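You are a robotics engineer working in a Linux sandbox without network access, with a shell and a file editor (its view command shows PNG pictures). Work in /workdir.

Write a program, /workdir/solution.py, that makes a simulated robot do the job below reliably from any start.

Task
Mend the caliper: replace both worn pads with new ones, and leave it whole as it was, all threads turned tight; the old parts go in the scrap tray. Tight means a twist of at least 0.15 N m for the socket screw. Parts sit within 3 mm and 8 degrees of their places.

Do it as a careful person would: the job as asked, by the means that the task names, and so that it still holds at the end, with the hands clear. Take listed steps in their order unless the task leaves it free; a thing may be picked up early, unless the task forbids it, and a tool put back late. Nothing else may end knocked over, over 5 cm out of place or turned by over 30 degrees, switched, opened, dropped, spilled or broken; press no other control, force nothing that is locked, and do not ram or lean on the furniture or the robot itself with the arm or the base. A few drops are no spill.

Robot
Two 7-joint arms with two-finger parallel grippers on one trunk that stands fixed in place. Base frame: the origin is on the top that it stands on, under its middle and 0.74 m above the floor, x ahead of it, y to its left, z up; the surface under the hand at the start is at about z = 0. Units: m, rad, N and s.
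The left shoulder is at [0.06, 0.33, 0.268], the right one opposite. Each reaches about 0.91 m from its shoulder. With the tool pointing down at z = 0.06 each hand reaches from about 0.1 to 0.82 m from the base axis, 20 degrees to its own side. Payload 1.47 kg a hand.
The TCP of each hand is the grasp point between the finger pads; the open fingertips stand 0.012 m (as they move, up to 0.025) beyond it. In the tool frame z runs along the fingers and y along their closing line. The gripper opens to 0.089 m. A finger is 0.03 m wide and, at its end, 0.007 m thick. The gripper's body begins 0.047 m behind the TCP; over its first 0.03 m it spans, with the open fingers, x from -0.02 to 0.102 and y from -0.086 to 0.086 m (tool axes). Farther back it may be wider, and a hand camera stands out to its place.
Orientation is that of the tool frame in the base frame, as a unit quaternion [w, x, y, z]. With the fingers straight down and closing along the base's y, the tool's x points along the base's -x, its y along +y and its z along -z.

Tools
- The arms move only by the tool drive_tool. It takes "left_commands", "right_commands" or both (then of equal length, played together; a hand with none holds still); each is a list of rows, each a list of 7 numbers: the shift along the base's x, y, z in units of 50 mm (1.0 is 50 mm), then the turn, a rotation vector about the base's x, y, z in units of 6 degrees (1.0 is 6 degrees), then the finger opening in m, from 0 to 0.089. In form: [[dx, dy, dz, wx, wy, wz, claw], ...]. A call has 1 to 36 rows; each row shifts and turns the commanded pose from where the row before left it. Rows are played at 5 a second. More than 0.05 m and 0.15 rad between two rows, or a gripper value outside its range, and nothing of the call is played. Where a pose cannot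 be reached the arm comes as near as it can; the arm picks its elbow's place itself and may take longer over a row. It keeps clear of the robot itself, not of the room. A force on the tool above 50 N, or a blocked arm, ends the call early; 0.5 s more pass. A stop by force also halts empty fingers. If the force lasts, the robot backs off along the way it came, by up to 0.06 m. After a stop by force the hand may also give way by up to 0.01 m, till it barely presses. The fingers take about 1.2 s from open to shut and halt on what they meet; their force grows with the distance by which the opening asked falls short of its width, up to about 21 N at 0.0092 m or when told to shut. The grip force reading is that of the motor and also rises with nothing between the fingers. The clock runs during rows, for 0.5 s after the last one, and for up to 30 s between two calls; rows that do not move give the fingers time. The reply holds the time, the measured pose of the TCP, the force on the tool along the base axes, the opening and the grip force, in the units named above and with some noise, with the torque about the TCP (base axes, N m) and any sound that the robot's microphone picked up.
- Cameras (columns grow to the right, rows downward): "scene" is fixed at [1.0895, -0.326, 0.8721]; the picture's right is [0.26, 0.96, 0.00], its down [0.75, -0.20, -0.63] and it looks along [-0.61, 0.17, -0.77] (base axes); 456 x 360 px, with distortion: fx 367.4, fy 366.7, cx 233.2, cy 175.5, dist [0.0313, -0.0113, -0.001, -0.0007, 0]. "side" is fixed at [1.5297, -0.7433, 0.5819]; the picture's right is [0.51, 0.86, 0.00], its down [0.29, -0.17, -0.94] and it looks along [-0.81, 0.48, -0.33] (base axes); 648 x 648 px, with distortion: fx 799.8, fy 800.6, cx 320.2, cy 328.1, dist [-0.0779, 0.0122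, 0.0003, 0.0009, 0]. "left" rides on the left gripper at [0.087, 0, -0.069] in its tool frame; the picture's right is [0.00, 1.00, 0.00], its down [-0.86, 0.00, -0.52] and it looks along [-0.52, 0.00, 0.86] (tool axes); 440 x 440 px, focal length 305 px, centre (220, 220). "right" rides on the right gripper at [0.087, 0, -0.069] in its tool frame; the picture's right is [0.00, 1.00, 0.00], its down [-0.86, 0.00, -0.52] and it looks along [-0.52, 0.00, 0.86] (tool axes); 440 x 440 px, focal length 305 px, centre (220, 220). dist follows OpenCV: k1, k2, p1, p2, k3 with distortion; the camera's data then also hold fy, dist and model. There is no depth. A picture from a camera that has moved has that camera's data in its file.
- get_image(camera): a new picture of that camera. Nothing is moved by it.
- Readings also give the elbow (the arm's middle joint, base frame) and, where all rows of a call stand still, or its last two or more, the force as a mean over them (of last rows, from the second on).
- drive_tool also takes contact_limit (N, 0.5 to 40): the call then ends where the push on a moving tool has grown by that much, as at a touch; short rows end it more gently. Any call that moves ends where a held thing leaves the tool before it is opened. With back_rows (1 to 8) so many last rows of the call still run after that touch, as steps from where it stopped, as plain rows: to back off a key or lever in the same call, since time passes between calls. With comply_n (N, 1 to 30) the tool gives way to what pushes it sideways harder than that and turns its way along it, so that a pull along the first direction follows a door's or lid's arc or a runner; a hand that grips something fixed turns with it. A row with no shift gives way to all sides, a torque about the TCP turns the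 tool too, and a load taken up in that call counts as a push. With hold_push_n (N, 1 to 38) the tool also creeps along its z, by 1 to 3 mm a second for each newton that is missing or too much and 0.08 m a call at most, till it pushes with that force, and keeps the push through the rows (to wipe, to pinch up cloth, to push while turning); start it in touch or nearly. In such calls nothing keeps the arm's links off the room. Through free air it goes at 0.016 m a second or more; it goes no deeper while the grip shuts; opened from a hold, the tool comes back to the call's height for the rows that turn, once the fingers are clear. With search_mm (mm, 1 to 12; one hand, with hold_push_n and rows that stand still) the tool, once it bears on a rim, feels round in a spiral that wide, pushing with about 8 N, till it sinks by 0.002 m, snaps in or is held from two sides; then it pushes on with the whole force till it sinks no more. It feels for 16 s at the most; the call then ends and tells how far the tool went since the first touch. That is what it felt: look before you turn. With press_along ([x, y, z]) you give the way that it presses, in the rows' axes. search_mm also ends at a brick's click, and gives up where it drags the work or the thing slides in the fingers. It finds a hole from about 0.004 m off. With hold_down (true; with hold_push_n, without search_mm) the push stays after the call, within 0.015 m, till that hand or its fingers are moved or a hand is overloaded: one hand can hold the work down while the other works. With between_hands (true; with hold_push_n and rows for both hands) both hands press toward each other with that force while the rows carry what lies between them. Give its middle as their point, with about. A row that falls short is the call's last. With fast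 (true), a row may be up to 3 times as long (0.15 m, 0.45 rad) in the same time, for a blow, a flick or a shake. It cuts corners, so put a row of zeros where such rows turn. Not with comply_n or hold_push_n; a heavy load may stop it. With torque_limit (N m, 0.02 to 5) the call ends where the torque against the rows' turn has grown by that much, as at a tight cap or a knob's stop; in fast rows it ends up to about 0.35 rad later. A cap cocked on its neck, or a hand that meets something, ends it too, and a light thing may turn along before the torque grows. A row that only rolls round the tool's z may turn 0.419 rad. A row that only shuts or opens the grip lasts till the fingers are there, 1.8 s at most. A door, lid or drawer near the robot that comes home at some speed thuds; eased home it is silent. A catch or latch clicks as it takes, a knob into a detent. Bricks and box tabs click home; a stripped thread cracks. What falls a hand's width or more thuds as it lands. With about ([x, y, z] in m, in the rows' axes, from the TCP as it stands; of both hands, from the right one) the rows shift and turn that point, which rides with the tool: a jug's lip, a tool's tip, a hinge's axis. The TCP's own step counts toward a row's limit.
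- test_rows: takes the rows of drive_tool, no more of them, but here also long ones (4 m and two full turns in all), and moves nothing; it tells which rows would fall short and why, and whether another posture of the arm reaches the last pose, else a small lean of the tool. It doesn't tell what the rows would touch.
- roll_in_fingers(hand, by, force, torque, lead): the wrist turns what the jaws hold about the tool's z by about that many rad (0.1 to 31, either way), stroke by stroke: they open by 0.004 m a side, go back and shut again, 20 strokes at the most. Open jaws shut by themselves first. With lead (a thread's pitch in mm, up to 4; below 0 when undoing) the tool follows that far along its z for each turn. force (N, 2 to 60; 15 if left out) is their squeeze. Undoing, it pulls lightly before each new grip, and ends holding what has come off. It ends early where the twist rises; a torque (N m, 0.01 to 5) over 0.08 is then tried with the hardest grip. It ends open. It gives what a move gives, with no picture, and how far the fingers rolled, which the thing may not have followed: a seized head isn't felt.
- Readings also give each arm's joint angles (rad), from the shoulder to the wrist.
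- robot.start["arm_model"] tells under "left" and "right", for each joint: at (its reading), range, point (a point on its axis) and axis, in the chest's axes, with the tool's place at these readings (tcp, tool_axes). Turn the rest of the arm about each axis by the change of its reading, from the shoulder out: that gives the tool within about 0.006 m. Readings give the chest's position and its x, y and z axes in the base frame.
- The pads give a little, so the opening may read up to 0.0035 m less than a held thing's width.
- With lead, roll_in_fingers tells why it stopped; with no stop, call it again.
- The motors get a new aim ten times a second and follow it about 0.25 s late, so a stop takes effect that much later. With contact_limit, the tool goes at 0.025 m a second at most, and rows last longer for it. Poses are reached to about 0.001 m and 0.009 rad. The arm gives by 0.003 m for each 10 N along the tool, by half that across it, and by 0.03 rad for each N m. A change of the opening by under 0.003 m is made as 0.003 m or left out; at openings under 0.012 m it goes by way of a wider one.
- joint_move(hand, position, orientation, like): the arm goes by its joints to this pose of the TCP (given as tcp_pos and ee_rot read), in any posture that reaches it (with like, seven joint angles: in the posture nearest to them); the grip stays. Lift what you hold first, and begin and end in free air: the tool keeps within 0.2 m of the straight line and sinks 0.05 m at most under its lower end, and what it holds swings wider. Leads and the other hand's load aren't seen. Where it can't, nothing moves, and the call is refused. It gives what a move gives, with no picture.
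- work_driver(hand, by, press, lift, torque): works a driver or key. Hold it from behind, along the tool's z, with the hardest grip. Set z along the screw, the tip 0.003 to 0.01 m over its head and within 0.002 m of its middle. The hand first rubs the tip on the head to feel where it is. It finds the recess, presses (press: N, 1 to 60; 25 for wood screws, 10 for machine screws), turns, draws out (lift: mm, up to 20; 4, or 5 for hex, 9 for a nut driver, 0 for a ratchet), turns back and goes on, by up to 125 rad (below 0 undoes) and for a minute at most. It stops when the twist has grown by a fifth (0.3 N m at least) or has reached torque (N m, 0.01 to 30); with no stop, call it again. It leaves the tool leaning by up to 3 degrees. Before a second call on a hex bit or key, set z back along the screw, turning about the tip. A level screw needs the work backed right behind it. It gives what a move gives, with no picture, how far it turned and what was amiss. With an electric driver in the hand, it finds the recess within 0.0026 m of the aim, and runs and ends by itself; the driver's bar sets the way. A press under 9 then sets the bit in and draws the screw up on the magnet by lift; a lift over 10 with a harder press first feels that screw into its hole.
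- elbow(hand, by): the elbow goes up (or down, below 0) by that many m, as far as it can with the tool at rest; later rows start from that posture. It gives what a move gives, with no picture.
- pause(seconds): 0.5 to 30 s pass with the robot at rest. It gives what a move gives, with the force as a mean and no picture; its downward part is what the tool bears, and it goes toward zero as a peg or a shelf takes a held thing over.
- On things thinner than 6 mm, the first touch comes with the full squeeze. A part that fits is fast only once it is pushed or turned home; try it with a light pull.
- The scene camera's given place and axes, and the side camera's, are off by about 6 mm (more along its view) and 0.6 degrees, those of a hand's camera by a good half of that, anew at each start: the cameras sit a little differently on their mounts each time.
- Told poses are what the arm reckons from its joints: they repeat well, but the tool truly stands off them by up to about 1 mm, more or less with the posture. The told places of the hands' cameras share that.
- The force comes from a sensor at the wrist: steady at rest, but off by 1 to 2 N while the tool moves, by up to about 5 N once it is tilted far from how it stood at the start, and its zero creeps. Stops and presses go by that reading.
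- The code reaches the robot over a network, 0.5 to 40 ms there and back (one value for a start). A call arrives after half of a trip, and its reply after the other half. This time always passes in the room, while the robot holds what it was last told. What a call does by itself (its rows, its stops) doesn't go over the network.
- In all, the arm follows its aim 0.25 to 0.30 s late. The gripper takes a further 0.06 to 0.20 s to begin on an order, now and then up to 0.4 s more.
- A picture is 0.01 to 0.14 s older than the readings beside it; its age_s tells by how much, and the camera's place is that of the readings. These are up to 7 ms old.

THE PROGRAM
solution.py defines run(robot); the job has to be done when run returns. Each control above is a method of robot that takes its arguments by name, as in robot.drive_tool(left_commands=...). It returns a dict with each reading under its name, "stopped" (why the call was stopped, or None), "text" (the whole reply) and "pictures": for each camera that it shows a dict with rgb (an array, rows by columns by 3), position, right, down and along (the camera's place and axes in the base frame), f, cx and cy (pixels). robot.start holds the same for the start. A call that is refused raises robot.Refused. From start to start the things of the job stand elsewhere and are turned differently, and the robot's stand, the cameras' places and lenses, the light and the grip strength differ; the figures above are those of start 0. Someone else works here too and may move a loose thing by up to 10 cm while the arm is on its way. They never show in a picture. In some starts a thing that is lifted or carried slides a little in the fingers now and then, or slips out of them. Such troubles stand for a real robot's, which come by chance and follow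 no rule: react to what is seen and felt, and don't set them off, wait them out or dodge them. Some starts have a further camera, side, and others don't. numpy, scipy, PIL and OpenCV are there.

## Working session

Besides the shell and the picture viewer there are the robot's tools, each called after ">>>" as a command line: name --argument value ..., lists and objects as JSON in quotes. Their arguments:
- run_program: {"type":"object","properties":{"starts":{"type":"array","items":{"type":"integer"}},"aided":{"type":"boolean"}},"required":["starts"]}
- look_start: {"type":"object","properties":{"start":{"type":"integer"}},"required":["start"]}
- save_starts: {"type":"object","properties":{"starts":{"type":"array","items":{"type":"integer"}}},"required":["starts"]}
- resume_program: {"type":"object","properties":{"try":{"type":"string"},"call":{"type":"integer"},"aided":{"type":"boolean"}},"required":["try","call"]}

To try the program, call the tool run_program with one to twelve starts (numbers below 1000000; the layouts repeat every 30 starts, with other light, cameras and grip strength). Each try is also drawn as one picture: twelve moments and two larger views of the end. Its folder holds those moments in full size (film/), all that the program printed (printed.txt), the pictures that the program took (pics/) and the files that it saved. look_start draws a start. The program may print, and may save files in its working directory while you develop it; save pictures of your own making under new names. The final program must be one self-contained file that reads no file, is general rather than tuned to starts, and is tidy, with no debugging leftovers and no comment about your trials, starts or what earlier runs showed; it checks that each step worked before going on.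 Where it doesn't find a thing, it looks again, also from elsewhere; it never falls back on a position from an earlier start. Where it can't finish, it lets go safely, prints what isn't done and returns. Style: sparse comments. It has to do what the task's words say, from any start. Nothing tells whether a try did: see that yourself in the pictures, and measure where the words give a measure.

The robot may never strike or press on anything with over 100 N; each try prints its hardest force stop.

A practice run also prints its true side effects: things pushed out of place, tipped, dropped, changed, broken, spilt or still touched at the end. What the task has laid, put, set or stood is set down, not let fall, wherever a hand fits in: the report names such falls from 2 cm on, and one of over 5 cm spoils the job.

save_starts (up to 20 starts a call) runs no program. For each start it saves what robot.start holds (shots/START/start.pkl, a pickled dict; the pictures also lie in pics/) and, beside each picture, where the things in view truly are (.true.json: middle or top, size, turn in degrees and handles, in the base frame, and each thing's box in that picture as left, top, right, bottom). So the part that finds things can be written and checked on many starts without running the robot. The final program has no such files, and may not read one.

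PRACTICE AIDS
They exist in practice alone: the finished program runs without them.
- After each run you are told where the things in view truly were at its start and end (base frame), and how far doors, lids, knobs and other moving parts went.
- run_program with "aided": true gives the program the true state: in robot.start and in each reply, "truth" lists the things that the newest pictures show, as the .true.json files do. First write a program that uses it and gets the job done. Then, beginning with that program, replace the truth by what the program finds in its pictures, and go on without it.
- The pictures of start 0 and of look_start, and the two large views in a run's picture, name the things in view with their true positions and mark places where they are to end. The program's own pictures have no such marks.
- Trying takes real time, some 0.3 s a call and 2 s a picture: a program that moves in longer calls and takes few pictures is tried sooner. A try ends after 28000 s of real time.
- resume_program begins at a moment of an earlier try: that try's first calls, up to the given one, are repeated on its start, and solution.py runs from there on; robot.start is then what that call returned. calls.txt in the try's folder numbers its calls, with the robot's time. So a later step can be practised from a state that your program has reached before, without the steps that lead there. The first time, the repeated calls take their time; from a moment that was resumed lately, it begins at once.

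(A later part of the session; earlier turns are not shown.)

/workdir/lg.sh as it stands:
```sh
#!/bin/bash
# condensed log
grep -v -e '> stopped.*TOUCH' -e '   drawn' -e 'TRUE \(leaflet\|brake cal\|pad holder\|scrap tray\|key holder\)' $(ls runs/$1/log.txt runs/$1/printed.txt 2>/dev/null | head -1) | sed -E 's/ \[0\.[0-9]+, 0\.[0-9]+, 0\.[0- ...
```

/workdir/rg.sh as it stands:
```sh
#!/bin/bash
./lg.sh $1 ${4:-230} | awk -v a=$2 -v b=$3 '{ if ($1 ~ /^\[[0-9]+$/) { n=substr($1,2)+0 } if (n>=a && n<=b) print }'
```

>>> run_program --starts '[290,291,292,293,294,295,296,297,298,300,301,302]'

```text
start 290: the program ran to its end; ended at 920 s after 468 calls; force stops 0; side effects: none; picture: runs/083_start290/film.png
truly, at the start (base frame, m): new brake pad middle [0.455, -0.083, 0.04], turned 47.0 degrees; pad spring middle [0.583, 0.124, 0.099], turned 45.0 degrees; new brake pad middle [0.419, -0.05, 0.04], turned 47.0 degrees; pad spring middle [0.549, 0.158, 0.099], turned 45.0 degrees; retaining bar middle [0.566, 0.141, 0.119], turned 45.0 degrees; socket screw middle [0.607, 0.1, 0.114], turned 45.0 degrees; socket screw middle [0.525, 0.182, 0.114], turned 45.0 degrees; worn pad middle [0.581, 0.126, 0.072], turned 45.0 degrees; worn pad middle [0.55, 0.157, 0.072], turned -135.0 degrees; scrap tray top [0.733, 0.486, 0.004], turned 55.0 degrees; hex key middle [0.275, 0.038, 0.054], turned 109.0 degrees; leaflet middle [0.34, 0.467, 0.133], turned 38.0 degrees; brake caliper middle [0.566, 0.141, 0.072], turned 45.0 degrees; key holder middle [0.308, 0.05, 0.018], turned 19.0 degrees; pad holder middle [0.439, -0.068, 0.013], turned 47.0 degrees
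truly, at the end (base frame, m): new brake pad middle [0.58, 0.128, 0.072], turned 45.0 degrees; pad spring middle [0.583, 0.124, 0.099], turned 45.0 degrees; new brake pad middle [0.552, 0.155, 0.072], turned -135.0 degrees; pad spring middle [0.549, 0.158, 0.099], turned 45.0 degrees; retaining bar middle [0.567, 0.141, 0.119], turned 45.0 degrees; socket screw middle [0.607, 0.1, 0.114], turned -135.0 degrees; socket screw middle [0.525, 0.182, 0.114], turned 166.0 degrees; worn pad middle [0.756, 0.519, 0.009], turned 145.0 degrees; worn pad middle [0.719, 0.464, 0.009], turned -35.0 degrees; scrap tray top [0.733, 0.486, 0.004], turned 55.0 degrees; hex key middle [0.273, 0.039, 0.054], turned 109.0 degrees; key holder middle [0.308, 0.05, 0.018], turned 19.0 degrees; pad holder middle [0.438, -0.068, 0.013], turned 47.0 degrees; brake caliper middle [0.566, 0.141, 0.072], turned 45.0 degrees
ALL DONE

start 291: the program ran to its end; ended at 932 s after 468 calls; force stops 0; side effects: none; picture: runs/083_start291/film.png
truly, at the start (base frame, m): new brake pad middle [0.473, 0.677, 0.04], turned -137.0 degrees; pad spring middle [0.266, 0.441, 0.099], turned -135.0 degrees; new brake pad middle [0.506, 0.641, 0.04], turned -137.0 degrees; pad spring middle [0.3, 0.407, 0.099], turned -135.0 degrees; retaining bar middle [0.283, 0.424, 0.119], turned -135.0 degrees; socket screw middle [0.242, 0.465, 0.114], turned -135.0 degrees; socket screw middle [0.324, 0.383, 0.114], turned -135.0 degrees; worn pad middle [0.267, 0.44, 0.072], turned -135.0 degrees; worn pad middle [0.299, 0.408, 0.072], turned 45.0 degrees; scrap tray top [0.146, 0.1, 0.004], turned -143.0 degrees; leaflet middle [0.594, 0.187, 0.133], turned -131.0 degrees; brake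 caliper middle [0.283, 0.424, 0.072], turned -135.0 degrees; hex key middle [0.561, 0.562, 0.054], turned -15.0 degrees; key holder middle [0.552, 0.528, 0.018], turned -105.0 degrees; pad holder middle [0.488, 0.66, 0.013], turned -137.0 degrees
truly, at the end (base frame, m): new brake pad middle [0.297, 0.411, 0.072], turned 45.0 degrees; pad spring middle [0.267, 0.442, 0.099], turned -135.0 degrees; new brake pad middle [0.27, 0.438, 0.072], turned -135.0 degrees; pad spring middle [0.301, 0.408, 0.099], turned -135.0 degrees; retaining bar middle [0.284, 0.424, 0.119], turned -135.0 degrees; socket screw middle [0.242, 0.465, 0.114], turned 37.0 degrees; socket screw middle [0.324, 0.383, 0.114], turned 87.0 degrees; worn pad middle [0.17, 0.117, 0.009], turned 127.0 degrees; worn pad middle [0.117, 0.078, 0.009], turned -54.0 degrees; scrap tray top [0.146, 0.1, 0.004], turned -143.0 degrees; hex key middle [0.558, 0.56, 0.054], turned -15.0 degrees; key holder middle [0.55, 0.525, 0.018], turned -105.0 degrees; pad holder middle [0.488, 0.661, 0.013], turned -137.0 degrees; brake caliper middle [0.283, 0.424, 0.072], turned -135.0 degrees; leaflet middle [0.594, 0.187, 0.133], turned -131.0 degrees
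ALL DONE

start 292: the program ran to its end; ended at 1091 s after 539 calls; force stops 0; side effects: none; picture: runs/083_start292/film.png
truly, at the start (base frame, m): new brake pad middle [0.063, -0.182, 0.04], turned -38.0 degrees; pad spring middle [0.266, -0.441, 0.099], turned -45.0 degrees; new brake pad middle [0.093, -0.143, 0.04], turned -38.0 degrees; pad spring middle [0.3, -0.407, 0.099], turned -45.0 degrees; retaining bar middle [0.283, -0.424, 0.119], turned -45.0 degrees; socket screw middle [0.242, -0.465, 0.114], turned -45.0 degrees; socket screw middle [0.324, -0.383, 0.114], turned -45.0 degrees; worn pad middle [0.267, -0.44, 0.072], turned -45.0 degrees; worn pad middle [0.299, -0.408, 0.072], turned 135.0 degrees; scrap tray top [0.59, -0.604, 0.004], turned -11.0 degrees; leaflet middle [0.531, -0.115, 0.133], turned -35.0 degrees; hex key middle [0.138, -0.045, 0.054], turned 74.0 degrees; key holder middle [0.171, -0.054, 0.018], turned -16.0 degrees; brake caliper middle [0.283, -0.424, 0.072], turned -45.0 degrees
truly, at the end (base frame, m): new brake pad middle [0.296, -0.411, 0.072], turned 135.0 degrees; pad spring middle [0.266, -0.441, 0.099], turned -45.0 degrees; new brake pad middle [0.269, -0.438, 0.072], turned -45.0 degrees; pad spring middle [0.3, -0.408, 0.099], turned -45.0 degrees; retaining bar middle [0.282, -0.425, 0.119], turned -45.0 degrees; socket screw middle [0.241, -0.465, 0.114], turned 96.0 degrees; socket screw middle [0.324, -0.383, 0.114], turned 91.0 degrees; worn pad middle [0.581, -0.647, 0.009], turned 169.0 degrees; worn pad middle [0.597, -0.57, 0.009], turned -11.0 degrees; scrap tray top [0.59, -0.604, 0.004], turned -11.0 degrees; hex key middle [0.135, -0.047, 0.054], turned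 75.0 degrees; key holder middle [0.171, -0.056, 0.018], turned -14.0 degrees; pad holder middle [0.076, -0.164, 0.013], turned -38.0 degrees; leaflet middle [0.531, -0.115, 0.133], turned -35.0 degrees; brake caliper middle [0.283, -0.424, 0.072], turned -45.0 degrees
ALL DONE

start 293: the program ran to its end; ended at 919 s after 458 calls; force stops 0; side effects: none; picture: runs/083_start293/film.png
truly, at the start (base frame, m): new brake pad middle [0.731, -0.348, 0.04], turned 121.0 degrees; pad spring middle [0.583, -0.124, 0.099], turned 135.0 degrees; new brake pad middle [0.689, -0.373, 0.04], turned 121.0 degrees; pad spring middle [0.549, -0.158, 0.099], turned 135.0 degrees; retaining bar middle [0.566, -0.141, 0.119], turned 135.0 degrees; socket screw middle [0.607, -0.1, 0.114], turned 135.0 degrees; socket screw middle [0.525, -0.182, 0.114], turned 135.0 degrees; worn pad middle [0.582, -0.125, 0.072], turned 135.0 degrees; worn pad middle [0.55, -0.157, 0.072], turned -45.0 degrees; scrap tray top [0.297, -0.034, 0.004], turned 141.0 degrees; leaflet middle [0.352, -0.435, 0.133], turned 131.0 degrees; scrap tray middle [0.297, -0.034, 0.015], turned 141.0 degrees; hex key middle [0.645, -0.453, 0.054], turned -136.0 degrees; key holder middle [0.621, -0.428, 0.018], turned 134.0 degrees; brake caliper middle [0.566, -0.141, 0.072], turned 135.0 degrees
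truly, at the end (base frame, m): new brake pad middle [0.579, -0.128, 0.072], turned 135.0 degrees; pad spring middle [0.583, -0.124, 0.099], turned 135.0 degrees; new brake pad middle [0.552, -0.155, 0.072], turned -45.0 degrees; pad spring middle [0.548, -0.158, 0.099], turned 135.0 degrees; retaining bar middle [0.566, -0.141, 0.119], turned 135.0 degrees; socket screw middle [0.607, -0.1, 0.114], turned -34.0 degrees; socket screw middle [0.525, -0.182, 0.114], turned -154.0 degrees; worn pad middle [0.324, -0.057, 0.009], turned 50.0 degrees; worn pad middle [0.267, -0.01, 0.009], turned 51.0 degrees; scrap tray top [0.297, -0.034, 0.004], turned 141.0 degrees; hex key middle [0.645, -0.454, 0.054], turned -136.0 degrees; key holder middle [0.621, -0.428, 0.018], turned 134.0 degrees; pad holder middle [0.711, -0.36, 0.013], turned 121.0 degrees; leaflet middle [0.352, -0.435, 0.133], turned 131.0 degrees; brake caliper middle [0.566, -0.141, 0.072], turned 135.0 degrees
ALL DONE

start 294: the program ran to its end; ended at 927 s after 462 calls; force stops 0; side effects: none; picture: runs/083_start294/film.png
truly, at the start (base frame, m): new brake pad middle [0.397, 0.652, 0.04], turned -105.0 degrees; pad spring middle [0.266, 0.441, 0.099], turned -135.0 degrees; new brake pad middle [0.444, 0.64, 0.04], turned -105.0 degrees; pad spring middle [0.3, 0.407, 0.099], turned -135.0 degrees; retaining bar middle [0.283, 0.424, 0.119], turned -135.0 degrees; socket screw middle [0.242, 0.465, 0.114], turned -135.0 degrees; socket screw middle [0.324, 0.383, 0.114], turned -135.0 degrees; worn pad middle [0.267, 0.44, 0.072], turned -135.0 degrees; worn pad middle [0.299, 0.408, 0.072], turned 45.0 degrees; scrap tray top [0.202, 0.195, 0.004], turned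 -116.0 degrees; brake caliper middle [0.283, 0.424, 0.072], turned -135.0 degrees; leaflet middle [0.517, 0.128, 0.133], turned -144.0 degrees; hex key middle [0.654, 0.474, 0.054], turned -73.0 degrees; key holder middle [0.621, 0.464, 0.018], turned -163.0 degrees; scrap tray middle [0.202, 0.195, 0.015], turned -116.0 degrees; pad holder middle [0.418, 0.647, 0.013], turned -105.0 degrees
truly, at the end (base frame, m): new brake pad middle [0.269, 0.438, 0.072], turned -135.0 degrees; pad spring middle [0.266, 0.442, 0.099], turned -135.0 degrees; new brake pad middle [0.295, 0.41, 0.072], turned 45.0 degrees; pad spring middle [0.298, 0.407, 0.099], turned -135.0 degrees; retaining bar middle [0.282, 0.425, 0.119], turned -135.0 degrees; socket screw middle [0.241, 0.465, 0.114], turned 49.0 degrees; socket screw middle [0.323, 0.383, 0.114], turned 85.0 degrees; worn pad middle [0.186, 0.162, 0.009], turned -25.0 degrees; worn pad middle [0.216, 0.227, 0.009], turned 154.0 degrees; scrap tray top [0.202, 0.195, 0.004], turned -116.0 degrees; hex key middle [0.652, 0.474, 0.054], turned -73.0 degrees; key holder middle [0.618, 0.463, 0.018], turned -163.0 degrees; pad holder middle [0.418, 0.647, 0.013], turned -105.0 degrees; leaflet middle [0.517, 0.128, 0.133], turned -144.0 degrees; brake caliper middle [0.282, 0.424, 0.072], turned -135.0 degrees
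ALL DONE

start 295: the program ran to its end; ended at 1283 s after 626 calls; force stops 0; side effects: none; picture: runs/083_start295/film.png
truly, at the start (base frame, m): new brake pad middle [0.798, -0.31, 0.04], turned 112.0 degrees; pad spring middle [0.512, -0.124, 0.099], turned 135.0 degrees; new brake pad middle [0.753, -0.329, 0.04], turned 112.0 degrees; pad spring middle [0.478, -0.158, 0.099], turned 135.0 degrees; retaining bar middle [0.495, -0.141, 0.119], turned 135.0 degrees; socket screw middle [0.536, -0.1, 0.114], turned 135.0 degrees; socket screw middle [0.454, -0.182, 0.114], turned 135.0 degrees; worn pad middle [0.511, -0.125, 0.072], turned 135.0 degrees; worn pad middle [0.479, -0.157, 0.072], turned -45.0 degrees; scrap tray top [0.266, 0.02, 0.004], turned 109.0 degrees; leaflet middle [0.342, -0.447, 0.133], turned 133.0 degrees; hex key middle [0.632, -0.496, 0.054], turned -161.0 degrees; brake caliper middle [0.495, -0.141, 0.072], turned 135.0 degrees; key holder middle [0.621, -0.463, 0.018], turned 109.0 degrees; scrap tray middle [0.266, 0.02, 0.015], turned 109.0 degrees
truly, at the end (base frame, m): new brake pad middle [0.508, -0.127, 0.072], turned 135.0 degrees; pad spring middle [0.513, -0.124, 0.099], turned -45.0 degrees; new brake pad middle [0.482, -0.155, 0.072], turned -45.0 degrees; pad spring middle [0.479, -0.159, 0.099], turned 135.0 degrees; retaining bar middle [0.496, -0.141, 0.119], turned 135.0 degrees; socket screw middle [0.536, -0.1, 0.114], turned 173.0 degrees; socket screw middle [0.454, -0.182, 0.114], turned -94.0 degrees; worn pad middle [0.253, 0.059, 0.009], turned -161.0 degrees; worn pad middle [0.282, -0.024, 0.009], turned -162.0 degrees; scrap tray top [0.266, 0.02, 0.004], turned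 109.0 degrees; hex key middle [0.63, -0.492, 0.054], turned -161.0 degrees; key holder middle [0.62, -0.46, 0.018], turned 109.0 degrees; leaflet middle [0.342, -0.447, 0.133], turned 133.0 degrees; pad holder middle [0.789, -0.314, 0.013], turned 110.0 degrees; brake caliper middle [0.495, -0.141, 0.072], turned 135.0 degrees
[288 570s] TROUBLE the new pad 2 has slipped out of the fingers
ALL DONE

start 296: the program ran to its end; ended at 1241 s after 637 calls; force stops 0; side effects: none; picture: runs/083_start296/film.png
truly, at the start (base frame, m): new brake pad middle [0.5, 0.644, 0.04], turned -129.0 degrees; pad spring middle [0.266, 0.441, 0.099], turned -135.0 degrees; new brake pad middle [0.538, 0.613, 0.04], turned -129.0 degrees; pad spring middle [0.3, 0.407, 0.099], turned -135.0 degrees; retaining bar middle [0.283, 0.424, 0.119], turned -135.0 degrees; socket screw middle [0.242, 0.465, 0.114], turned -135.0 degrees; socket screw middle [0.324, 0.383, 0.114], turned -135.0 degrees; worn pad middle [0.267, 0.44, 0.072], turned -135.0 degrees; worn pad middle [0.299, 0.408, 0.072], turned 45.0 degrees; scrap tray top [0.202, 0.121, 0.004], turned -139.0 degrees; leaflet middle [0.594, 0.218, 0.133], turned -149.0 degrees
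truly, at the end (base frame, m): new brake pad middle [0.296, 0.41, 0.072], turned 45.0 degrees; pad spring middle [0.266, 0.441, 0.099], turned -135.0 degrees; new brake pad middle [0.269, 0.438, 0.072], turned -135.0 degrees; pad spring middle [0.299, 0.407, 0.099], turned -135.0 degrees; retaining bar middle [0.283, 0.424, 0.119], turned -135.0 degrees; socket screw middle [0.241, 0.465, 0.114], turned 34.0 degrees; socket screw middle [0.323, 0.383, 0.114], turned 142.0 degrees; worn pad middle [0.171, 0.093, 0.009], turned 130.0 degrees; worn pad middle [0.225, 0.141, 0.009], turned -48.0 degrees; scrap tray top [0.202, 0.121, 0.004], turned -139.0 degrees; hex key middle [0.666, 0.571, 0.054], turned -40.0 degrees; key holder middle [0.646, 0.542, 0.018], turned -130.0 degrees; pad holder middle [0.517, 0.63, 0.013], turned -129.0 degrees; leaflet middle [0.594, 0.218, 0.133], turned -149.0 degrees; brake caliper middle [0.282, 0.424, 0.072], turned -135.0 degrees
[221 461s] TROUBLE the bar does not come free
ALL DONE

start 297: the program ran to its end; ended at 905 s after 473 calls; force stops 0; side effects: none; picture: runs/083_start297/film.png
truly, at the start (base frame, m): new brake pad middle [0.771, -0.308, 0.04], turned 161.0 degrees; pad spring middle [0.512, -0.124, 0.099], turned 135.0 degrees; new brake pad middle [0.755, -0.354, 0.04], turned 161.0 degrees; pad spring middle [0.478, -0.158, 0.099], turned 135.0 degrees; retaining bar middle [0.495, -0.141, 0.119], turned 135.0 degrees; socket screw middle [0.536, -0.1, 0.114], turned 135.0 degrees; socket screw middle [0.454, -0.182, 0.114], turned 135.0 degrees; worn pad middle [0.511, -0.125, 0.072], turned 135.0 degrees; worn pad middle [0.479, -0.157, 0.072], turned -45.0 degrees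; scrap tray top [0.229, 0.006, 0.004], turned 131.0 degrees; leaflet middle [0.333, -0.461, 0.133], turned 129.0 degrees; brake caliper middle [0.495, -0.141, 0.072], turned 135.0 degrees; hex key middle [0.6, -0.42, 0.054], turned -128.0 degrees; key holder middle [0.573, -0.398, 0.018], turned 142.0 degrees; scrap tray middle [0.229, 0.006, 0.015], turned 131.0 degrees
truly, at the end (base frame, m): new brake pad middle [0.509, -0.128, 0.072], turned 135.0 degrees; pad spring middle [0.512, -0.125, 0.099], turned 135.0 degrees; new brake pad middle [0.482, -0.155, 0.072], turned -45.0 degrees; pad spring middle [0.479, -0.158, 0.099], turned 135.0 degrees; retaining bar middle [0.495, -0.142, 0.119], turned 135.0 degrees; socket screw middle [0.536, -0.1, 0.114], turned -31.0 degrees; socket screw middle [0.454, -0.182, 0.114], turned -25.0 degrees; worn pad middle [0.254, -0.023, 0.009], turned 41.0 degrees; worn pad middle [0.198, 0.04, 0.009], turned 41.0 degrees; scrap tray top [0.229, 0.006, 0.004], turned 131.0 degrees; hex key middle [0.599, -0.42, 0.054], turned -128.0 degrees; key holder middle [0.572, -0.398, 0.018], turned 141.0 degrees; pad holder middle [0.763, -0.329, 0.013], turned 161.0 degrees; leaflet middle [0.333, -0.461, 0.133], turned 129.0 degrees; brake caliper middle [0.495, -0.141, 0.072], turned 135.0 degrees
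[231 456s] TROUBLE the arm fell short of its place
ALL DONE

start 298: the program ran to its end; ended at 894 s after 432 calls; force stops 0; side effects: none; picture: runs/083_start298/film.png
truly, at the start (base frame, m): new brake pad middle [0.44, 0.617, 0.04], turned -146.0 degrees; pad spring middle [0.266, 0.441, 0.099], turned -135.0 degrees; new brake pad middle [0.467, 0.576, 0.04], turned -146.0 degrees; pad spring middle [0.3, 0.407, 0.099], turned -135.0 degrees; retaining bar middle [0.283, 0.424, 0.119], turned -135.0 degrees; socket screw middle [0.242, 0.465, 0.114], turned -135.0 degrees; socket screw middle [0.324, 0.383, 0.114], turned -135.0 degrees; worn pad middle [0.267, 0.44, 0.072], turned -135.0 degrees; worn pad middle [0.299, 0.408, 0.072], turned 45.0 degrees; scrap tray top [0.133, 0.141, 0.004], turned -170.0 degrees; leaflet middle [0.514, 0.123, 0.133], turned -146.0 degrees; scrap tray middle [0.133, 0.141, 0.015], turned -170.0 degrees; brake caliper middle [0.283, 0.424, 0.072], turned -135.0 degrees
truly, at the end (base frame, m): new brake pad middle [0.297, 0.411, 0.072], turned 45.0 degrees; pad spring middle [0.267, 0.442, 0.099], turned -135.0 degrees; new brake pad middle [0.27, 0.438, 0.072], turned -135.0 degrees; pad spring middle [0.301, 0.408, 0.099], turned -135.0 degrees; retaining bar middle [0.283, 0.425, 0.119], turned -135.0 degrees; socket screw middle [0.242, 0.465, 0.114], turned -18.0 degrees; socket screw middle [0.324, 0.383, 0.114], turned 68.0 degrees; worn pad middle [0.162, 0.145, 0.009], turned 100.0 degrees; worn pad middle [0.097, 0.134, 0.009], turned -80.0 degrees; scrap tray top [0.133, 0.141, 0.004], turned -170.0 degrees; hex key middle [0.654, 0.569, 0.054], turned -73.0 degrees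; key holder middle [0.622, 0.56, 0.018], turned -163.0 degrees; pad holder middle [0.453, 0.598, 0.013], turned -146.0 degrees; brake caliper middle [0.283, 0.424, 0.072], turned -135.0 degrees
ALL DONE

start 300: the program ran to its end; ended at 899 s after 459 calls; force stops 0; side effects: none; picture: runs/083_start300/film.png
truly, at the start (base frame, m): new brake pad middle [0.762, -0.29, 0.04], turned 118.0 degrees; pad spring middle [0.583, -0.124, 0.099], turned 135.0 degrees; new brake pad middle [0.719, -0.313, 0.04], turned 118.0 degrees; pad spring middle [0.549, -0.158, 0.099], turned 135.0 degrees; retaining bar middle [0.566, -0.141, 0.119], turned 135.0 degrees; socket screw middle [0.607, -0.1, 0.114], turned 135.0 degrees; socket screw middle [0.525, -0.182, 0.114], turned 135.0 degrees; worn pad middle [0.582, -0.125, 0.072], turned 135.0 degrees; worn pad middle [0.55, -0.157, 0.072], turned -45.0 degrees; scrap tray top [0.272, 0.018, 0.004], turned 169.0 degrees; leaflet middle [0.364, -0.46, 0.133], turned 134.0 degrees; scrap tray middle [0.272, 0.018, 0.015], turned 169.0 degrees; brake caliper middle [0.566, -0.141, 0.072], turned 135.0 degrees; hex key middle [0.599, -0.461, 0.054], turned -167.0 degrees; key holder middle [0.591, -0.427, 0.018], turned 103.0 degrees
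truly, at the end (base frame, m): new brake pad middle [0.579, -0.127, 0.072], turned 135.0 degrees; pad spring middle [0.582, -0.124, 0.099], turned 135.0 degrees; new brake pad middle [0.552, -0.154, 0.072], turned -45.0 degrees; pad spring middle [0.549, -0.157, 0.099], turned 135.0 degrees; retaining bar middle [0.566, -0.141, 0.119], turned 135.0 degrees; socket screw middle [0.607, -0.1, 0.114], turned -26.0 degrees; socket screw middle [0.525, -0.182, 0.114], turned -31.0 degrees; worn pad middle [0.302, 0.012, 0.009], turned -101.0 degrees; worn pad middle [0.231, 0.026, 0.009], turned 79.0 degrees; scrap tray top [0.272, 0.018, 0.004], turned 169.0 degrees; hex key middle [0.6, -0.461, 0.054], turned -167.0 degrees; key holder middle [0.591, -0.427, 0.018], turned 103.0 degrees; leaflet middle [0.364, -0.46, 0.133], turned 134.0 degrees; pad holder middle [0.742, -0.301, 0.013], turned 118.0 degrees; brake caliper middle [0.566, -0.141, 0.072], turned 135.0 degrees
ALL DONE

start 301: the program ran to its end; ended at 1008 s after 501 calls; force stops 0; side effects: none; picture: runs/083_start301/film.png
truly, at the start (base frame, m): new brake pad middle [0.142, -0.235, 0.04], turned -45.0 degrees; pad spring middle [0.266, -0.441, 0.099], turned -45.0 degrees; new brake pad middle [0.176, -0.2, 0.04], turned -45.0 degrees; pad spring middle [0.3, -0.407, 0.099], turned -45.0 degrees; retaining bar middle [0.283, -0.424, 0.119], turned -45.0 degrees; socket screw middle [0.242, -0.465, 0.114], turned -45.0 degrees; socket screw middle [0.324, -0.383, 0.114], turned -45.0 degrees; worn pad middle [0.267, -0.44, 0.072], turned -45.0 degrees; worn pad middle [0.299, -0.408, 0.072], turned 135.0 degrees; scrap tray top [0.639, -0.56, 0.004], turned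 -58.0 degrees; leaflet middle [0.455, -0.269, 0.133], turned -44.0 degrees; hex key middle [0.183, -0.07, 0.054], turned 65.0 degrees; key holder middle [0.215, -0.085, 0.018], turned -25.0 degrees
truly, at the end (base frame, m): new brake pad middle [0.269, -0.438, 0.072], turned -45.0 degrees; pad spring middle [0.267, -0.441, 0.099], turned -45.0 degrees; new brake pad middle [0.297, -0.411, 0.072], turned 135.0 degrees; pad spring middle [0.301, -0.408, 0.099], turned -45.0 degrees; retaining bar middle [0.283, -0.424, 0.119], turned -45.0 degrees; socket screw middle [0.242, -0.465, 0.114], turned -149.0 degrees; socket screw middle [0.324, -0.383, 0.114], turned 180.0 degrees; worn pad middle [0.614, -0.575, 0.009], turned -60.0 degrees; worn pad middle [0.671, -0.54, 0.009], turned 122.0 degrees; scrap tray top [0.639, -0.56, 0.004], turned -58.0 degrees; hex key middle [0.184, -0.073, 0.054], turned 66.0 degrees; key holder middle [0.214, -0.085, 0.018], turned -24.0 degrees; pad holder middle [0.158, -0.219, 0.013], turned -45.0 degrees; leaflet middle [0.455, -0.269, 0.133], turned -44.0 degrees; brake caliper middle [0.283, -0.424, 0.072], turned -45.0 degrees
ALL DONE

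start 302: the program ran to its end; ended at 944 s after 476 calls; force stops 0; side effects: none; picture: runs/083_start302/film.png
truly, at the start (base frame, m): new brake pad middle [0.408, 0.648, 0.04], turned -164.0 degrees; pad spring middle [0.266, 0.441, 0.099], turned -135.0 degrees; new brake pad middle [0.421, 0.601, 0.04], turned -164.0 degrees; pad spring middle [0.3, 0.407, 0.099], turned -135.0 degrees; retaining bar middle [0.283, 0.424, 0.119], turned -135.0 degrees; socket screw middle [0.242, 0.465, 0.114], turned -135.0 degrees; socket screw middle [0.324, 0.383, 0.114], turned -135.0 degrees; worn pad middle [0.267, 0.44, 0.072], turned -135.0 degrees; worn pad middle [0.299, 0.408, 0.072], turned 45.0 degrees; scrap tray top [0.152, 0.072, 0.004], turned -144.0 degrees; leaflet middle [0.529, 0.097, 0.133], turned -141.0 degrees; scrap tray middle [0.152, 0.072, 0.015], turned -144.0 degrees
truly, at the end (base frame, m): new brake pad middle [0.295, 0.41, 0.072], turned 45.0 degrees; pad spring middle [0.266, 0.441, 0.099], turned -135.0 degrees; new brake pad middle [0.269, 0.438, 0.072], turned -135.0 degrees; pad spring middle [0.299, 0.407, 0.099], turned -136.0 degrees; retaining bar middle [0.282, 0.424, 0.119], turned -135.0 degrees; socket screw middle [0.241, 0.465, 0.114], turned 41.0 degrees; socket screw middle [0.323, 0.383, 0.114], turned 72.0 degrees; worn pad middle [0.175, 0.089, 0.009], turned 127.0 degrees; worn pad middle [0.121, 0.05, 0.009], turned -53.0 degrees; scrap tray top [0.152, 0.072, 0.004], turned -144.0 degrees; hex key middle [0.511, 0.487, 0.054], turned -36.0 degrees; key holder middle [0.491, 0.459, 0.018], turned -126.0 degrees; pad holder middle [0.413, 0.625, 0.013], turned -162.0 degrees;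 brake caliper middle [0.282, 0.424, 0.072], turned -135.0 degrees; leaflet middle [0.529, 0.097, 0.133], turned -141.0 degrees
[241 471s] TROUBLE the new pad 1 has slipped out of the fingers
ALL DONE
```

```bash
cd /workdir && cp -r src src_v18 && ./rg.sh 083_start297 222 236 200; echo; ./rg.sh 083_start296 170 290 170 | grep -v -E "drawn|poised|settle"
```

```text
[222 440s] travel True 16
[223 446s] <drive_tool> right hand out of reach, approached as far as the arm can: row 15 (row 15: the arm would meet the other arm; short by 0.015 m and 0.087 rad)
[223 446s] refused 3 [ 1.016 0.187 0.45 2.059 -0.49 1.421 2.475] [ 1.4814 0.1929 0.0033 2.042 -0.4429 1.4009 2.5345]
[223 446s] refused 2 [ 1.016 0.187 0.45 2.059 -0.49 1.421 2.475] [ 1.2487 0.19 0.2266 2.0505 -0.4665 1.411 2.5048]
[223 446s] refused 1 [ 1.016 0.187 0.45 2.059 -0.49 1.421 2.475] [ 1.1323 0.1885 0.3383 2.0547 -0.4782 1.416 2.4899]
[223 446s] refused 0 [ 1.016 0.187 0.45 2.059 -0.49 1.421 2.475] [ 1.0742 0.1877 0.3942 2.0569 -0.4841 1.4185 2.4824]
[224 449s] refused 0 [ 0.274 0.581 1.36 2.012 -0.819 1.682 2.761] [ 1.1323 0.1885 0.3383 2.0547 -0.4782 1.416 2.4899]
[225 450s] <drive_tool> right hand out of reach, approached as far as the arm can: row 1 (row 1: the arm would meet the other arm; short by 0.022 m and 0.07 rad)
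[225 450s] refused 1 [ 0.274 0.581 1.36 2.012 -0.819 1.682 2.761] [ 1.2487 0.19 0.2266 2.0505 -0.4665 1.411 2.5048]
[225 450s] refused 0 [ 0.274 0.581 1.36 2.012 -0.819 1.682 2.761] [ 0.7613 0.3855 0.7933 2.0312 -0.6427 1.5465 2.6329]
[226 451s] <drive_tool> right hand out of reach, approached as far as the arm can: row 1 (row 1: the arm would meet the other arm; short by 0.014 m and 0.035 rad)
[226 451s] refused 0 [ 0.274 0.581 1.36 2.012 -0.819 1.682 2.761] [ 1.2487 0.19 0.2266 2.0505 -0.4665 1.411 2.5048]
[227 451s] <drive_tool> right hand out of reach, approached as far as the arm can: row 1 (row 1: the arm would meet the other arm; short by 0.025 m and 0.07 rad)
[227 451s] refused 2 [ 0.274 0.581 1.36 2.012 -0.819 1.682 2.761] [ 1.4814 0.1929 0.0033 2.042 -0.4429 1.4009 2.5345]
[228 453s] refused 1 [ 0.897 0.377 0.654 2.03 -0.62 1.531 2.637] [ 1.4814 0.1929 0.0033 2.042 -0.4429 1.4009 2.5345]
[228 453s] refused 0 [ 0.897 0.377 0.654 2.03 -0.62 1.531 2.637] [ 1.1892 0.285 0.3286 2.036 -0.5315 1.466 2.5858]
[229 454s] <drive_tool> right hand out of reach, approached as far as the arm can: row 4 (row 4: the arm would meet the other arm; short by 0.004 m and 0.017 rad)
[229 454s] refused 0 [ 0.895 0.363 0.656 2.026 -0.618 1.531 2.651] [ 1.4814 0.1929 0.0033 2.042 -0.4429 1.4009 2.5345]
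[230 455s] <drive_tool> right hand out of reach, approached as far as the arm can: row 1 (row 1: the arm would meet the other arm; short by 0.003 m and 0.017 rad)
[230 455s] other posture [ 0.895 0.363 0.656 2.026 -0.618 1.531 2.651] [ 1.4814 0.1929 0.0033 2.042 -0.4429 1.4009 2.5345] [ 0.8655 0.3237 0.6604 2.062 -0.6106 1.3953 2.7011]
[231 456s] <drive_tool> right hand out of reach, approached as far as the arm can: row 1 (row 1: the arm would meet the other arm; short by 0.01 m and 0.07 rad)
[231 456s] TROUBLE the arm fell short of its place
[232 457s] <drive_tool> right hand out of reach, approached as far as the arm can: row 1 (row 1: the arm would meet the other arm; short by 0.01 m and 0.0 rad)
[232 457s] travel True 2
[232 457s] refused 3 [ 0.895 0.363 0.656 2.026 -0.618 1.531 2.651] [ 0.9198 -0.323 -0.0165 2.5393 0.6575 0.9265 -1.7801]
[236 467s] gauge wide -4 0.7317 0.8211 [ 2.1 -2.2 -2.4 -52.5 -39.7 -2.5]
[236 467s] gauge worn pad 2 0.8211 [ 3.1 0.1 -2.4 -4.2 -65.7 -2.4] 0.03
[236 467s] SLID
[236 467s] locate tray 0.9038 [-0.4 -1.4 -0.7 0.7 0.9 0.4]

[171 356s] locate caliper 0.9134 [ 0.4 0.1 0.6 0.2 -0.3 0.6]
[171 356s] inspect bar 0.8815 [-0.5 0.1 -0.7 1.9 9.1 -0.6]
[171 356s] take key 0.018 [ 0. 0. -1.] [0.6682 0.5687 0.0071]
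[171 356s] travel False 2
[174 361s] locate holder 0.6538 [-1.8 -2.9 -0.1 2.1 0.2 -1. ]
[174 361s] inspect key 0.9043 [ -1.5 2.1 -0.4 -0.9 -13.3 4.9]
[176 364s] locate holder 0.7094 [-0.1 0.4 -0.5 1.1 -3.2 -1.9]
[176 364s] inspect key 0.8455 [ 1.9 0.2 0.2 3.6 -19. 0.9]
[179 369s] gripped 0.0175 [ 0.5 0.1 -0.4 -2. 4.2 -4.6] [-0.03 -0.33 0.32]
[181 372s] travel True 16
[184 376s] gauge key 0.8718 [ -1. -1. 0.9 -11.6 11.5 -0. ] 0.0175
[184 376s] SLID
[184 376s] locate caliper 0.8741 [-0.4 -0.4 -0.5 -1.2 0.6 0. ]
[186 381s] felt 0.0003 [-1.5 -0.79 3.12] -0.3
[188 385s] felt 0.0077 [-1.14 -0.95 2.96] -0.4
[192 396s] stroke [ 0.0681 -0.1899 7.3466] [-1.5 -0.7 6. ] [ 0.02 0.03 -0.01] [0.775 1.911] None
[194 402s] travel True 2
[196 404s] gauge key 0.8718 [-0.1 0.9 0.5 9.2 1.6 0.7] 0.0175
[196 404s] locate caliper 0.9073 [-0.1 -0.4 0.2 -0.2 0.1 1.7]
[198 409s] felt -0.0003 [-0.99 -0.6 3.02] -0.3
[200 413s] felt 0.0079 [-0.36 -0.78 2.86] -0.4
[201 414s] travel True 16
[205 427s] gauge key 0.7949 [-0.2 0.6 0. 5.9 -0. 2.4] 0.0175
[205 427s] locate caliper 0.904 [ 0.3 0.6 -0.2 0.2 -0.7 1.1]
[207 432s] felt 0.0003 [-1.22 -0.91 3.22] -0.1
[209 436s] felt 0.0081 [-1.04 -1.11 3.39] -0.3
[212 441s] <drive_tool> stopped in row 11 (left hand): the torque grew by the amount asked; th
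[212 441s] stroke [ 0.7011 -0.1305 7.7667] [-1. -1.3 1.5] [ 0.05 -0.11 -0.21] [ 0.01 -1.714] stopped in row 11 (left hand): the torque grew by the amount asked; th
[213 442s] eased [-0.11 -0.01 0. ]
[214 443s] travel True 2
[216 450s] gauge key 0.8846 [0. 0.6 0.5 6.5 6.4 0.8] 0.0175
[216 450s] locate caliper 0.8716 [-0.2 -0.1 0.4 -0. -0.3 -0.1]
[218 455s] felt -0.0004 [-0.87 -1.02 3.01] -0.2
[220 459s] felt 0.0081 [-0.85 -0.68 2.97] -0.4
[221 461s] TROUBLE the bar does not come free
[222 463s] travel True 16
[225 470s] gauge key 0.8354 [-0.4 0.8 0.2 7.7 10.1 1. ] 0.0175
[225 470s] locate holder 0.8584 [ 1.4 2.2 0.4 -0.7 0.1 -2.4]
[227 477s] lowered key 0.0006 Tc [-0.4 -0.4 0.8] [ 0.1 -0. 0.6 -0.3 1.9 0.2]
[228 477s] locate holder 0.8367 [ 0.1 -0.3 0.4 0.2 1.1 3.2]
[230 480s] take bar 0.024 [ 0. 0. -1.] [0.4628 0.3434 0. ]
[230 480s] travel False 2
[233 484s] locate caliper 0.9221 [ 0.1 0.1 -0.4 -0.1 -0.7 -2.3]
[233 484s] inspect bar 0.9259 [-0. 0. -0.4 -0.5 3.5 1.1]
[236 490s] gripped 0.0242 [-0.2 -0.2 -0.1 -3.1 -0.5 -1.7] [-0.28 -0.07 0.65]
[237 492s] lift stopped Tch [-0.3 -0.5 -2.9]
[241 497s] locate caliper 0.9189 [-0.2 -0. -0.1 -0.5 0.4 -0.1]
[241 497s] inspect bar 0.8667 [ 0. -0.6 -1.5 -18.2 -19.6 4.5]
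[242 498s] take bar 0.024 [ 0. 0. -1.] [0.4628 0.3435 0. ]
[242 498s] travel False 1
[244 498s] locate caliper 0.8922 [ 0.4 0.3 0.3 1.1 -0.8 -3.8]
[244 498s] inspect bar 0.9028 [-0.1 0.2 -0.5 10.7 2.2 -0.5]
[247 505s] gripped 0.0242 [ 0.3 -0.3 -0.4 -1. 1.1 -4.3] [-0.53 -0.48 0.4 ]
[248 507s] lift stopped Tch [-0.5 -0.3 -2.8]
[252 511s] locate caliper 0.9264 [ 0. -0.4 0. -0.3 -0.1 3.8]
[252 511s] inspect bar 0.8963 [-0.4 0.5 -1.2 4.8 9.2 -3.1]
[253 512s] take bar 0.024 [ 0. 0. -1.] [0.4632 0.3434 0. ]
[253 512s] travel False 1
[255 513s] locate caliper 0.9437 [-0.1 0.1 -0.2 -0.5 -0.3 0. ]
[255 513s] inspect bar 0.9444 [ 0. 0.2 -0.5 7.6 -1.9 0.4]
[259 521s] gripped 0.0242 [ 0. -0.3 0.7 -2.2 -9.7 -1.2] [-0.51 -0.08 0.49]
[260 522s] lift stopped Tch [-0.1 -0.4 -3.7]
[264 526s] locate caliper 0.9221 [ 0.2 -0.1 -0.1 -0.2 -0.3 -0.5]
[264 526s] inspect bar 0.9481 [-0.1 -0. -0.6 -0.5 1.3 1.4]
[264 526s] take key 0.018 [ 0. 0. -1.] [0.667 0.5688 0.0073]
[264 526s] travel False 2
[267 531s] locate holder 0.6124 [ 3.6 4.1 0. -0.7 2.4 2.7]
[267 531s] inspect key 0.9043 [ -2.7 0.3 -0.6 -22.1 -1.3 4.6]
[269 534s] locate holder 0.6959 [-0.2 -0.1 -0.3 -2.4 -0.5 -1.9]
[269 534s] inspect key 0.8273 [ -0.2 -1.9 0. -20.9 2.5 -0.5]
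[274 541s] gripped 0.0175 [-0.5 -0.3 -0.5 -0.3 1.7 1.5] [-0.5 -0.38 0.37]
[276 544s] travel True 16
[279 549s] gauge key 0.8718 [-2. -0.2 0.4 1.6 17.7 3.8] 0.0175
[279 549s] SLID
[279 549s] locate caliper 0.8483 [-0.4 -0.1 -0.1 -0.4 0.4 0.5]
[281 553s] felt -0.0 [-1.52 -0.64 3.12] -0.4
[283 557s] felt 0.008 [-1.33 -0.78 3.11] -0.4
[286 561s] <drive_tool> stopped in row 7 (left hand): the torque grew by the amount asked; the
[286 561s] stroke [-0.0899 -0.0191 7.0745] [-1. 0.7 0.6] [-0.02 -0.13 -0.26] [ 0.012 -2.388] stopped in row 7 (left hand): the torque grew by the amount asked; the
[287 562s] eased [ 0.02 -0.1 0.01]
[288 564s] travel True 2
[290 571s] gauge key 0.8816 [-0.3 -0.2 1.1 -5.5 3.8 -3.8] 0.0175
[290 571s] SLID
[290 571s] locate caliper 0.9211 [-0.1 -0.3 0.4 -0.1 0.4 2.4]
```

View /workdir/runs/083_start296/film.png

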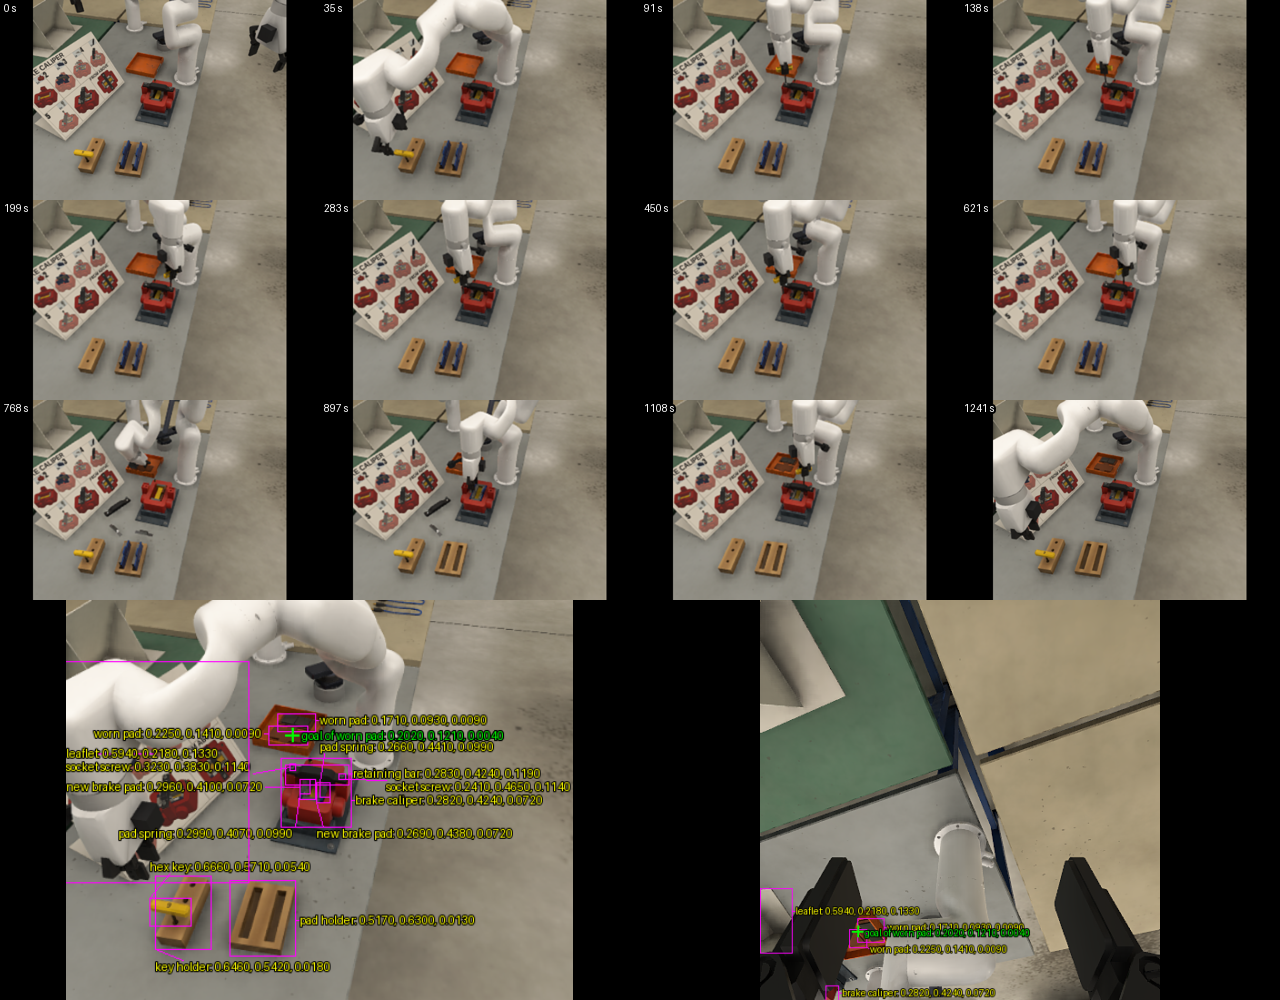

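```bash
cd /workdir && ./rg.sh 083_start296 40 150 150 | grep -E "stroke|felt|lift|eased|BINDS" | tail -32; echo ...; ./rg.sh 083_start296 290 345 150 | grep -E "stroke|felt|lift|eased|BINDS|gripped|TROUBLE"; grep -l "bar does not come free" runs/0[6-8]*/printed.txt runs/0[6-8]*/*.log 2>/dev/null | head -20; cat lg.sh
```

```text
[42 65s] felt 0.0003 [-0.25 -0.17 1.38] -0.5
[43 66s] BINDS True [ 0. 0. -0.3] [-0.01 0.01 0. ] -0.0017
[47 73s] stroke [-0.0791 0.2474 1.2762] [-0.8 -0.4 4.2] [-0.03 0.12 -0.01] [0.792 1.97 ] None
[50 82s] stroke [0.0429 0.3742 1.7768] [-1.9 -0.8 6.3] [-0.01 0.15 -0.01] [0.719 2.073] None
[53 91s] stroke [0.143 0.2741 2.9768] [-0.8 -0.8 4.9] [-0.05 0.06 -0.01] [0.656 2.147] None
[56 99s] stroke [-0.1255 0.2034 3.776 ] [-1.5 -0.6 5.2] [-0.03 0.16 -0.01] [0.595 2.201] None
[60 109s] stroke [-0.0643 0.1326 4.5805] [-3. 0.3 4.3] [ 0.04 0.24 -0.02] [0.559 2.243] None
[66 124s] stroke [-0.1583 0.4745 5.6768] [-2. -2.2 5.7] [-0.14 0.13 -0.01] [0.517 2.262] None
[71 139s] stroke [-0.1488 0.4865 6.1778] [-1.7 2.1 3.2] [ 0.17 0.09 -0.01] [0.494 2.29 ] None
[75 152s] stroke [-0.2758 0.2084 6.777 ] [-3.3 -0.3 5.3] [ 0. 0.26 -0.02] [0.476 2.302] None
[81 164s] felt 0.0003 [-0.77 -0.15 3.02] -0.1
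[83 168s] felt 0.008 [-1.05 -0.15 3.43] -0.1
[90 187s] felt -0.0001 [-1.08 -0.5 3.44] -0.3
[92 191s] felt 0.0005 [-0.49 -0.12 1.13] -0.4
[93 192s] felt 0.0005 [-1.38 -0.09 5.04] -0.4
[94 194s] BINDS True [-0.3 -0.3 -0.4] [ 0.03 -0.05 0.01] -0.0017
[97 199s] stroke [0.6819 0.3005 1.0461] [0.2 0.7 4.8] [0.08 0. 0. ] [0.703 1.874] None
[100 208s] stroke [0.5952 0.272 2.0456] [-0.6 -0.1 6.5] [-0.09 0.15 0.01] [0.634 1.99 ] None
[103 217s] stroke [0.5638 0.3593 3.4479] [-0.3 -0.1 5.9] [ 0.08 -0.07 -0.02] [0.567 2.075] None
[106 226s] stroke [0.4042 0.2923 3.845 ] [ 0.1 -2. 5.9] [-0.1 -0.08 -0.01] [0.511 2.129] None
[109 235s] stroke [0.5587 0.214 4.9477] [-0.6 -0.1 5.4] [ 0.04 0.03 -0.01] [0.466 2.18 ] None
[113 248s] stroke [0.6421 0.3668 6.1494] [0.1 0.9 3.3] [ 0.17 -0.08 -0.01] [0.433 2.211] None
[117 261s] stroke [0.3527 0.2825 6.9483] [0.1 0.1 3.4] [ 0.12 -0.09 0. ] [0.41 2.224] None
[121 275s] stroke [0.2204 0.1358 7.4446] [-0.3 0. 3.4] [ 0.07 -0.04 0. ] [0.394 2.239] None
[128 289s] felt -0.0003 [-0.97 0.04 2.95] -0.2
[130 293s] felt 0.0079 [-0.96 -0.83 3.42] -0.2
[145 323s] lift stopped Tch [ 1.7 -3.2 -3.4]
...
[292 575s] felt 0.0005 [-1.19 -0.48 3.08] -0.6
[294 579s] felt 0.0079 [-1.57 -0.73 3.46] -0.4
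[301 599s] felt 0.0003 [-0.52 -0.59 2.97] -0.2
[303 602s] felt 0.0083 [-1.3 -1.01 3.19] -0.5
[306 607s] stroke [ 0.2631 -0.1504 8.1271] [-0.4 -0.3 -0.3] [ 0.08 -0.21 -0.2 ] [-0.003 -1.768] stopped in row 11 (left hand): the torque grew by the 
[307 608s] eased [ 0. -0.17 -0.06]
[308 609s] BINDS False [-0.7 -0.6 -0.7] [ 0.07 -0.11 -0.01] -0.0194
[314 624s] felt -0.0004 [-1.58 -0.97 3.26] -0.1
[316 628s] felt 0.008 [-1.4 -0.86 2.85] -0.3
[317 629s] TROUBLE the bar does not come free
[335 661s] gripped 0.0242 [-0.2 -0.1 0.9 -2.5 -2.1 0.2] [-1. -0.82 0.28]
runs/065_start207/printed.txt
runs/075_start275/printed.txt
runs/083_start296/printed.txt
#!/bin/bash
# condensed log
grep -v -e '> stopped.*TOUCH' -e '   drawn' -e 'TRUE \(leaflet\|brake cal\|pad holder\|scrap tray\|key holder\)' $(ls runs/$1/log.txt runs/$1/printed.txt 2>/dev/null | head -1) | sed -E 's/ \[0\.[0-9]+, 0\.[0-9]+, 0\.[0-9]+\]$//; s/stopped in row [0-9]+ \(\w+ hand\): TOUCHu/T/; s/  +/ /g' | cut -c1-${2:-170}
```

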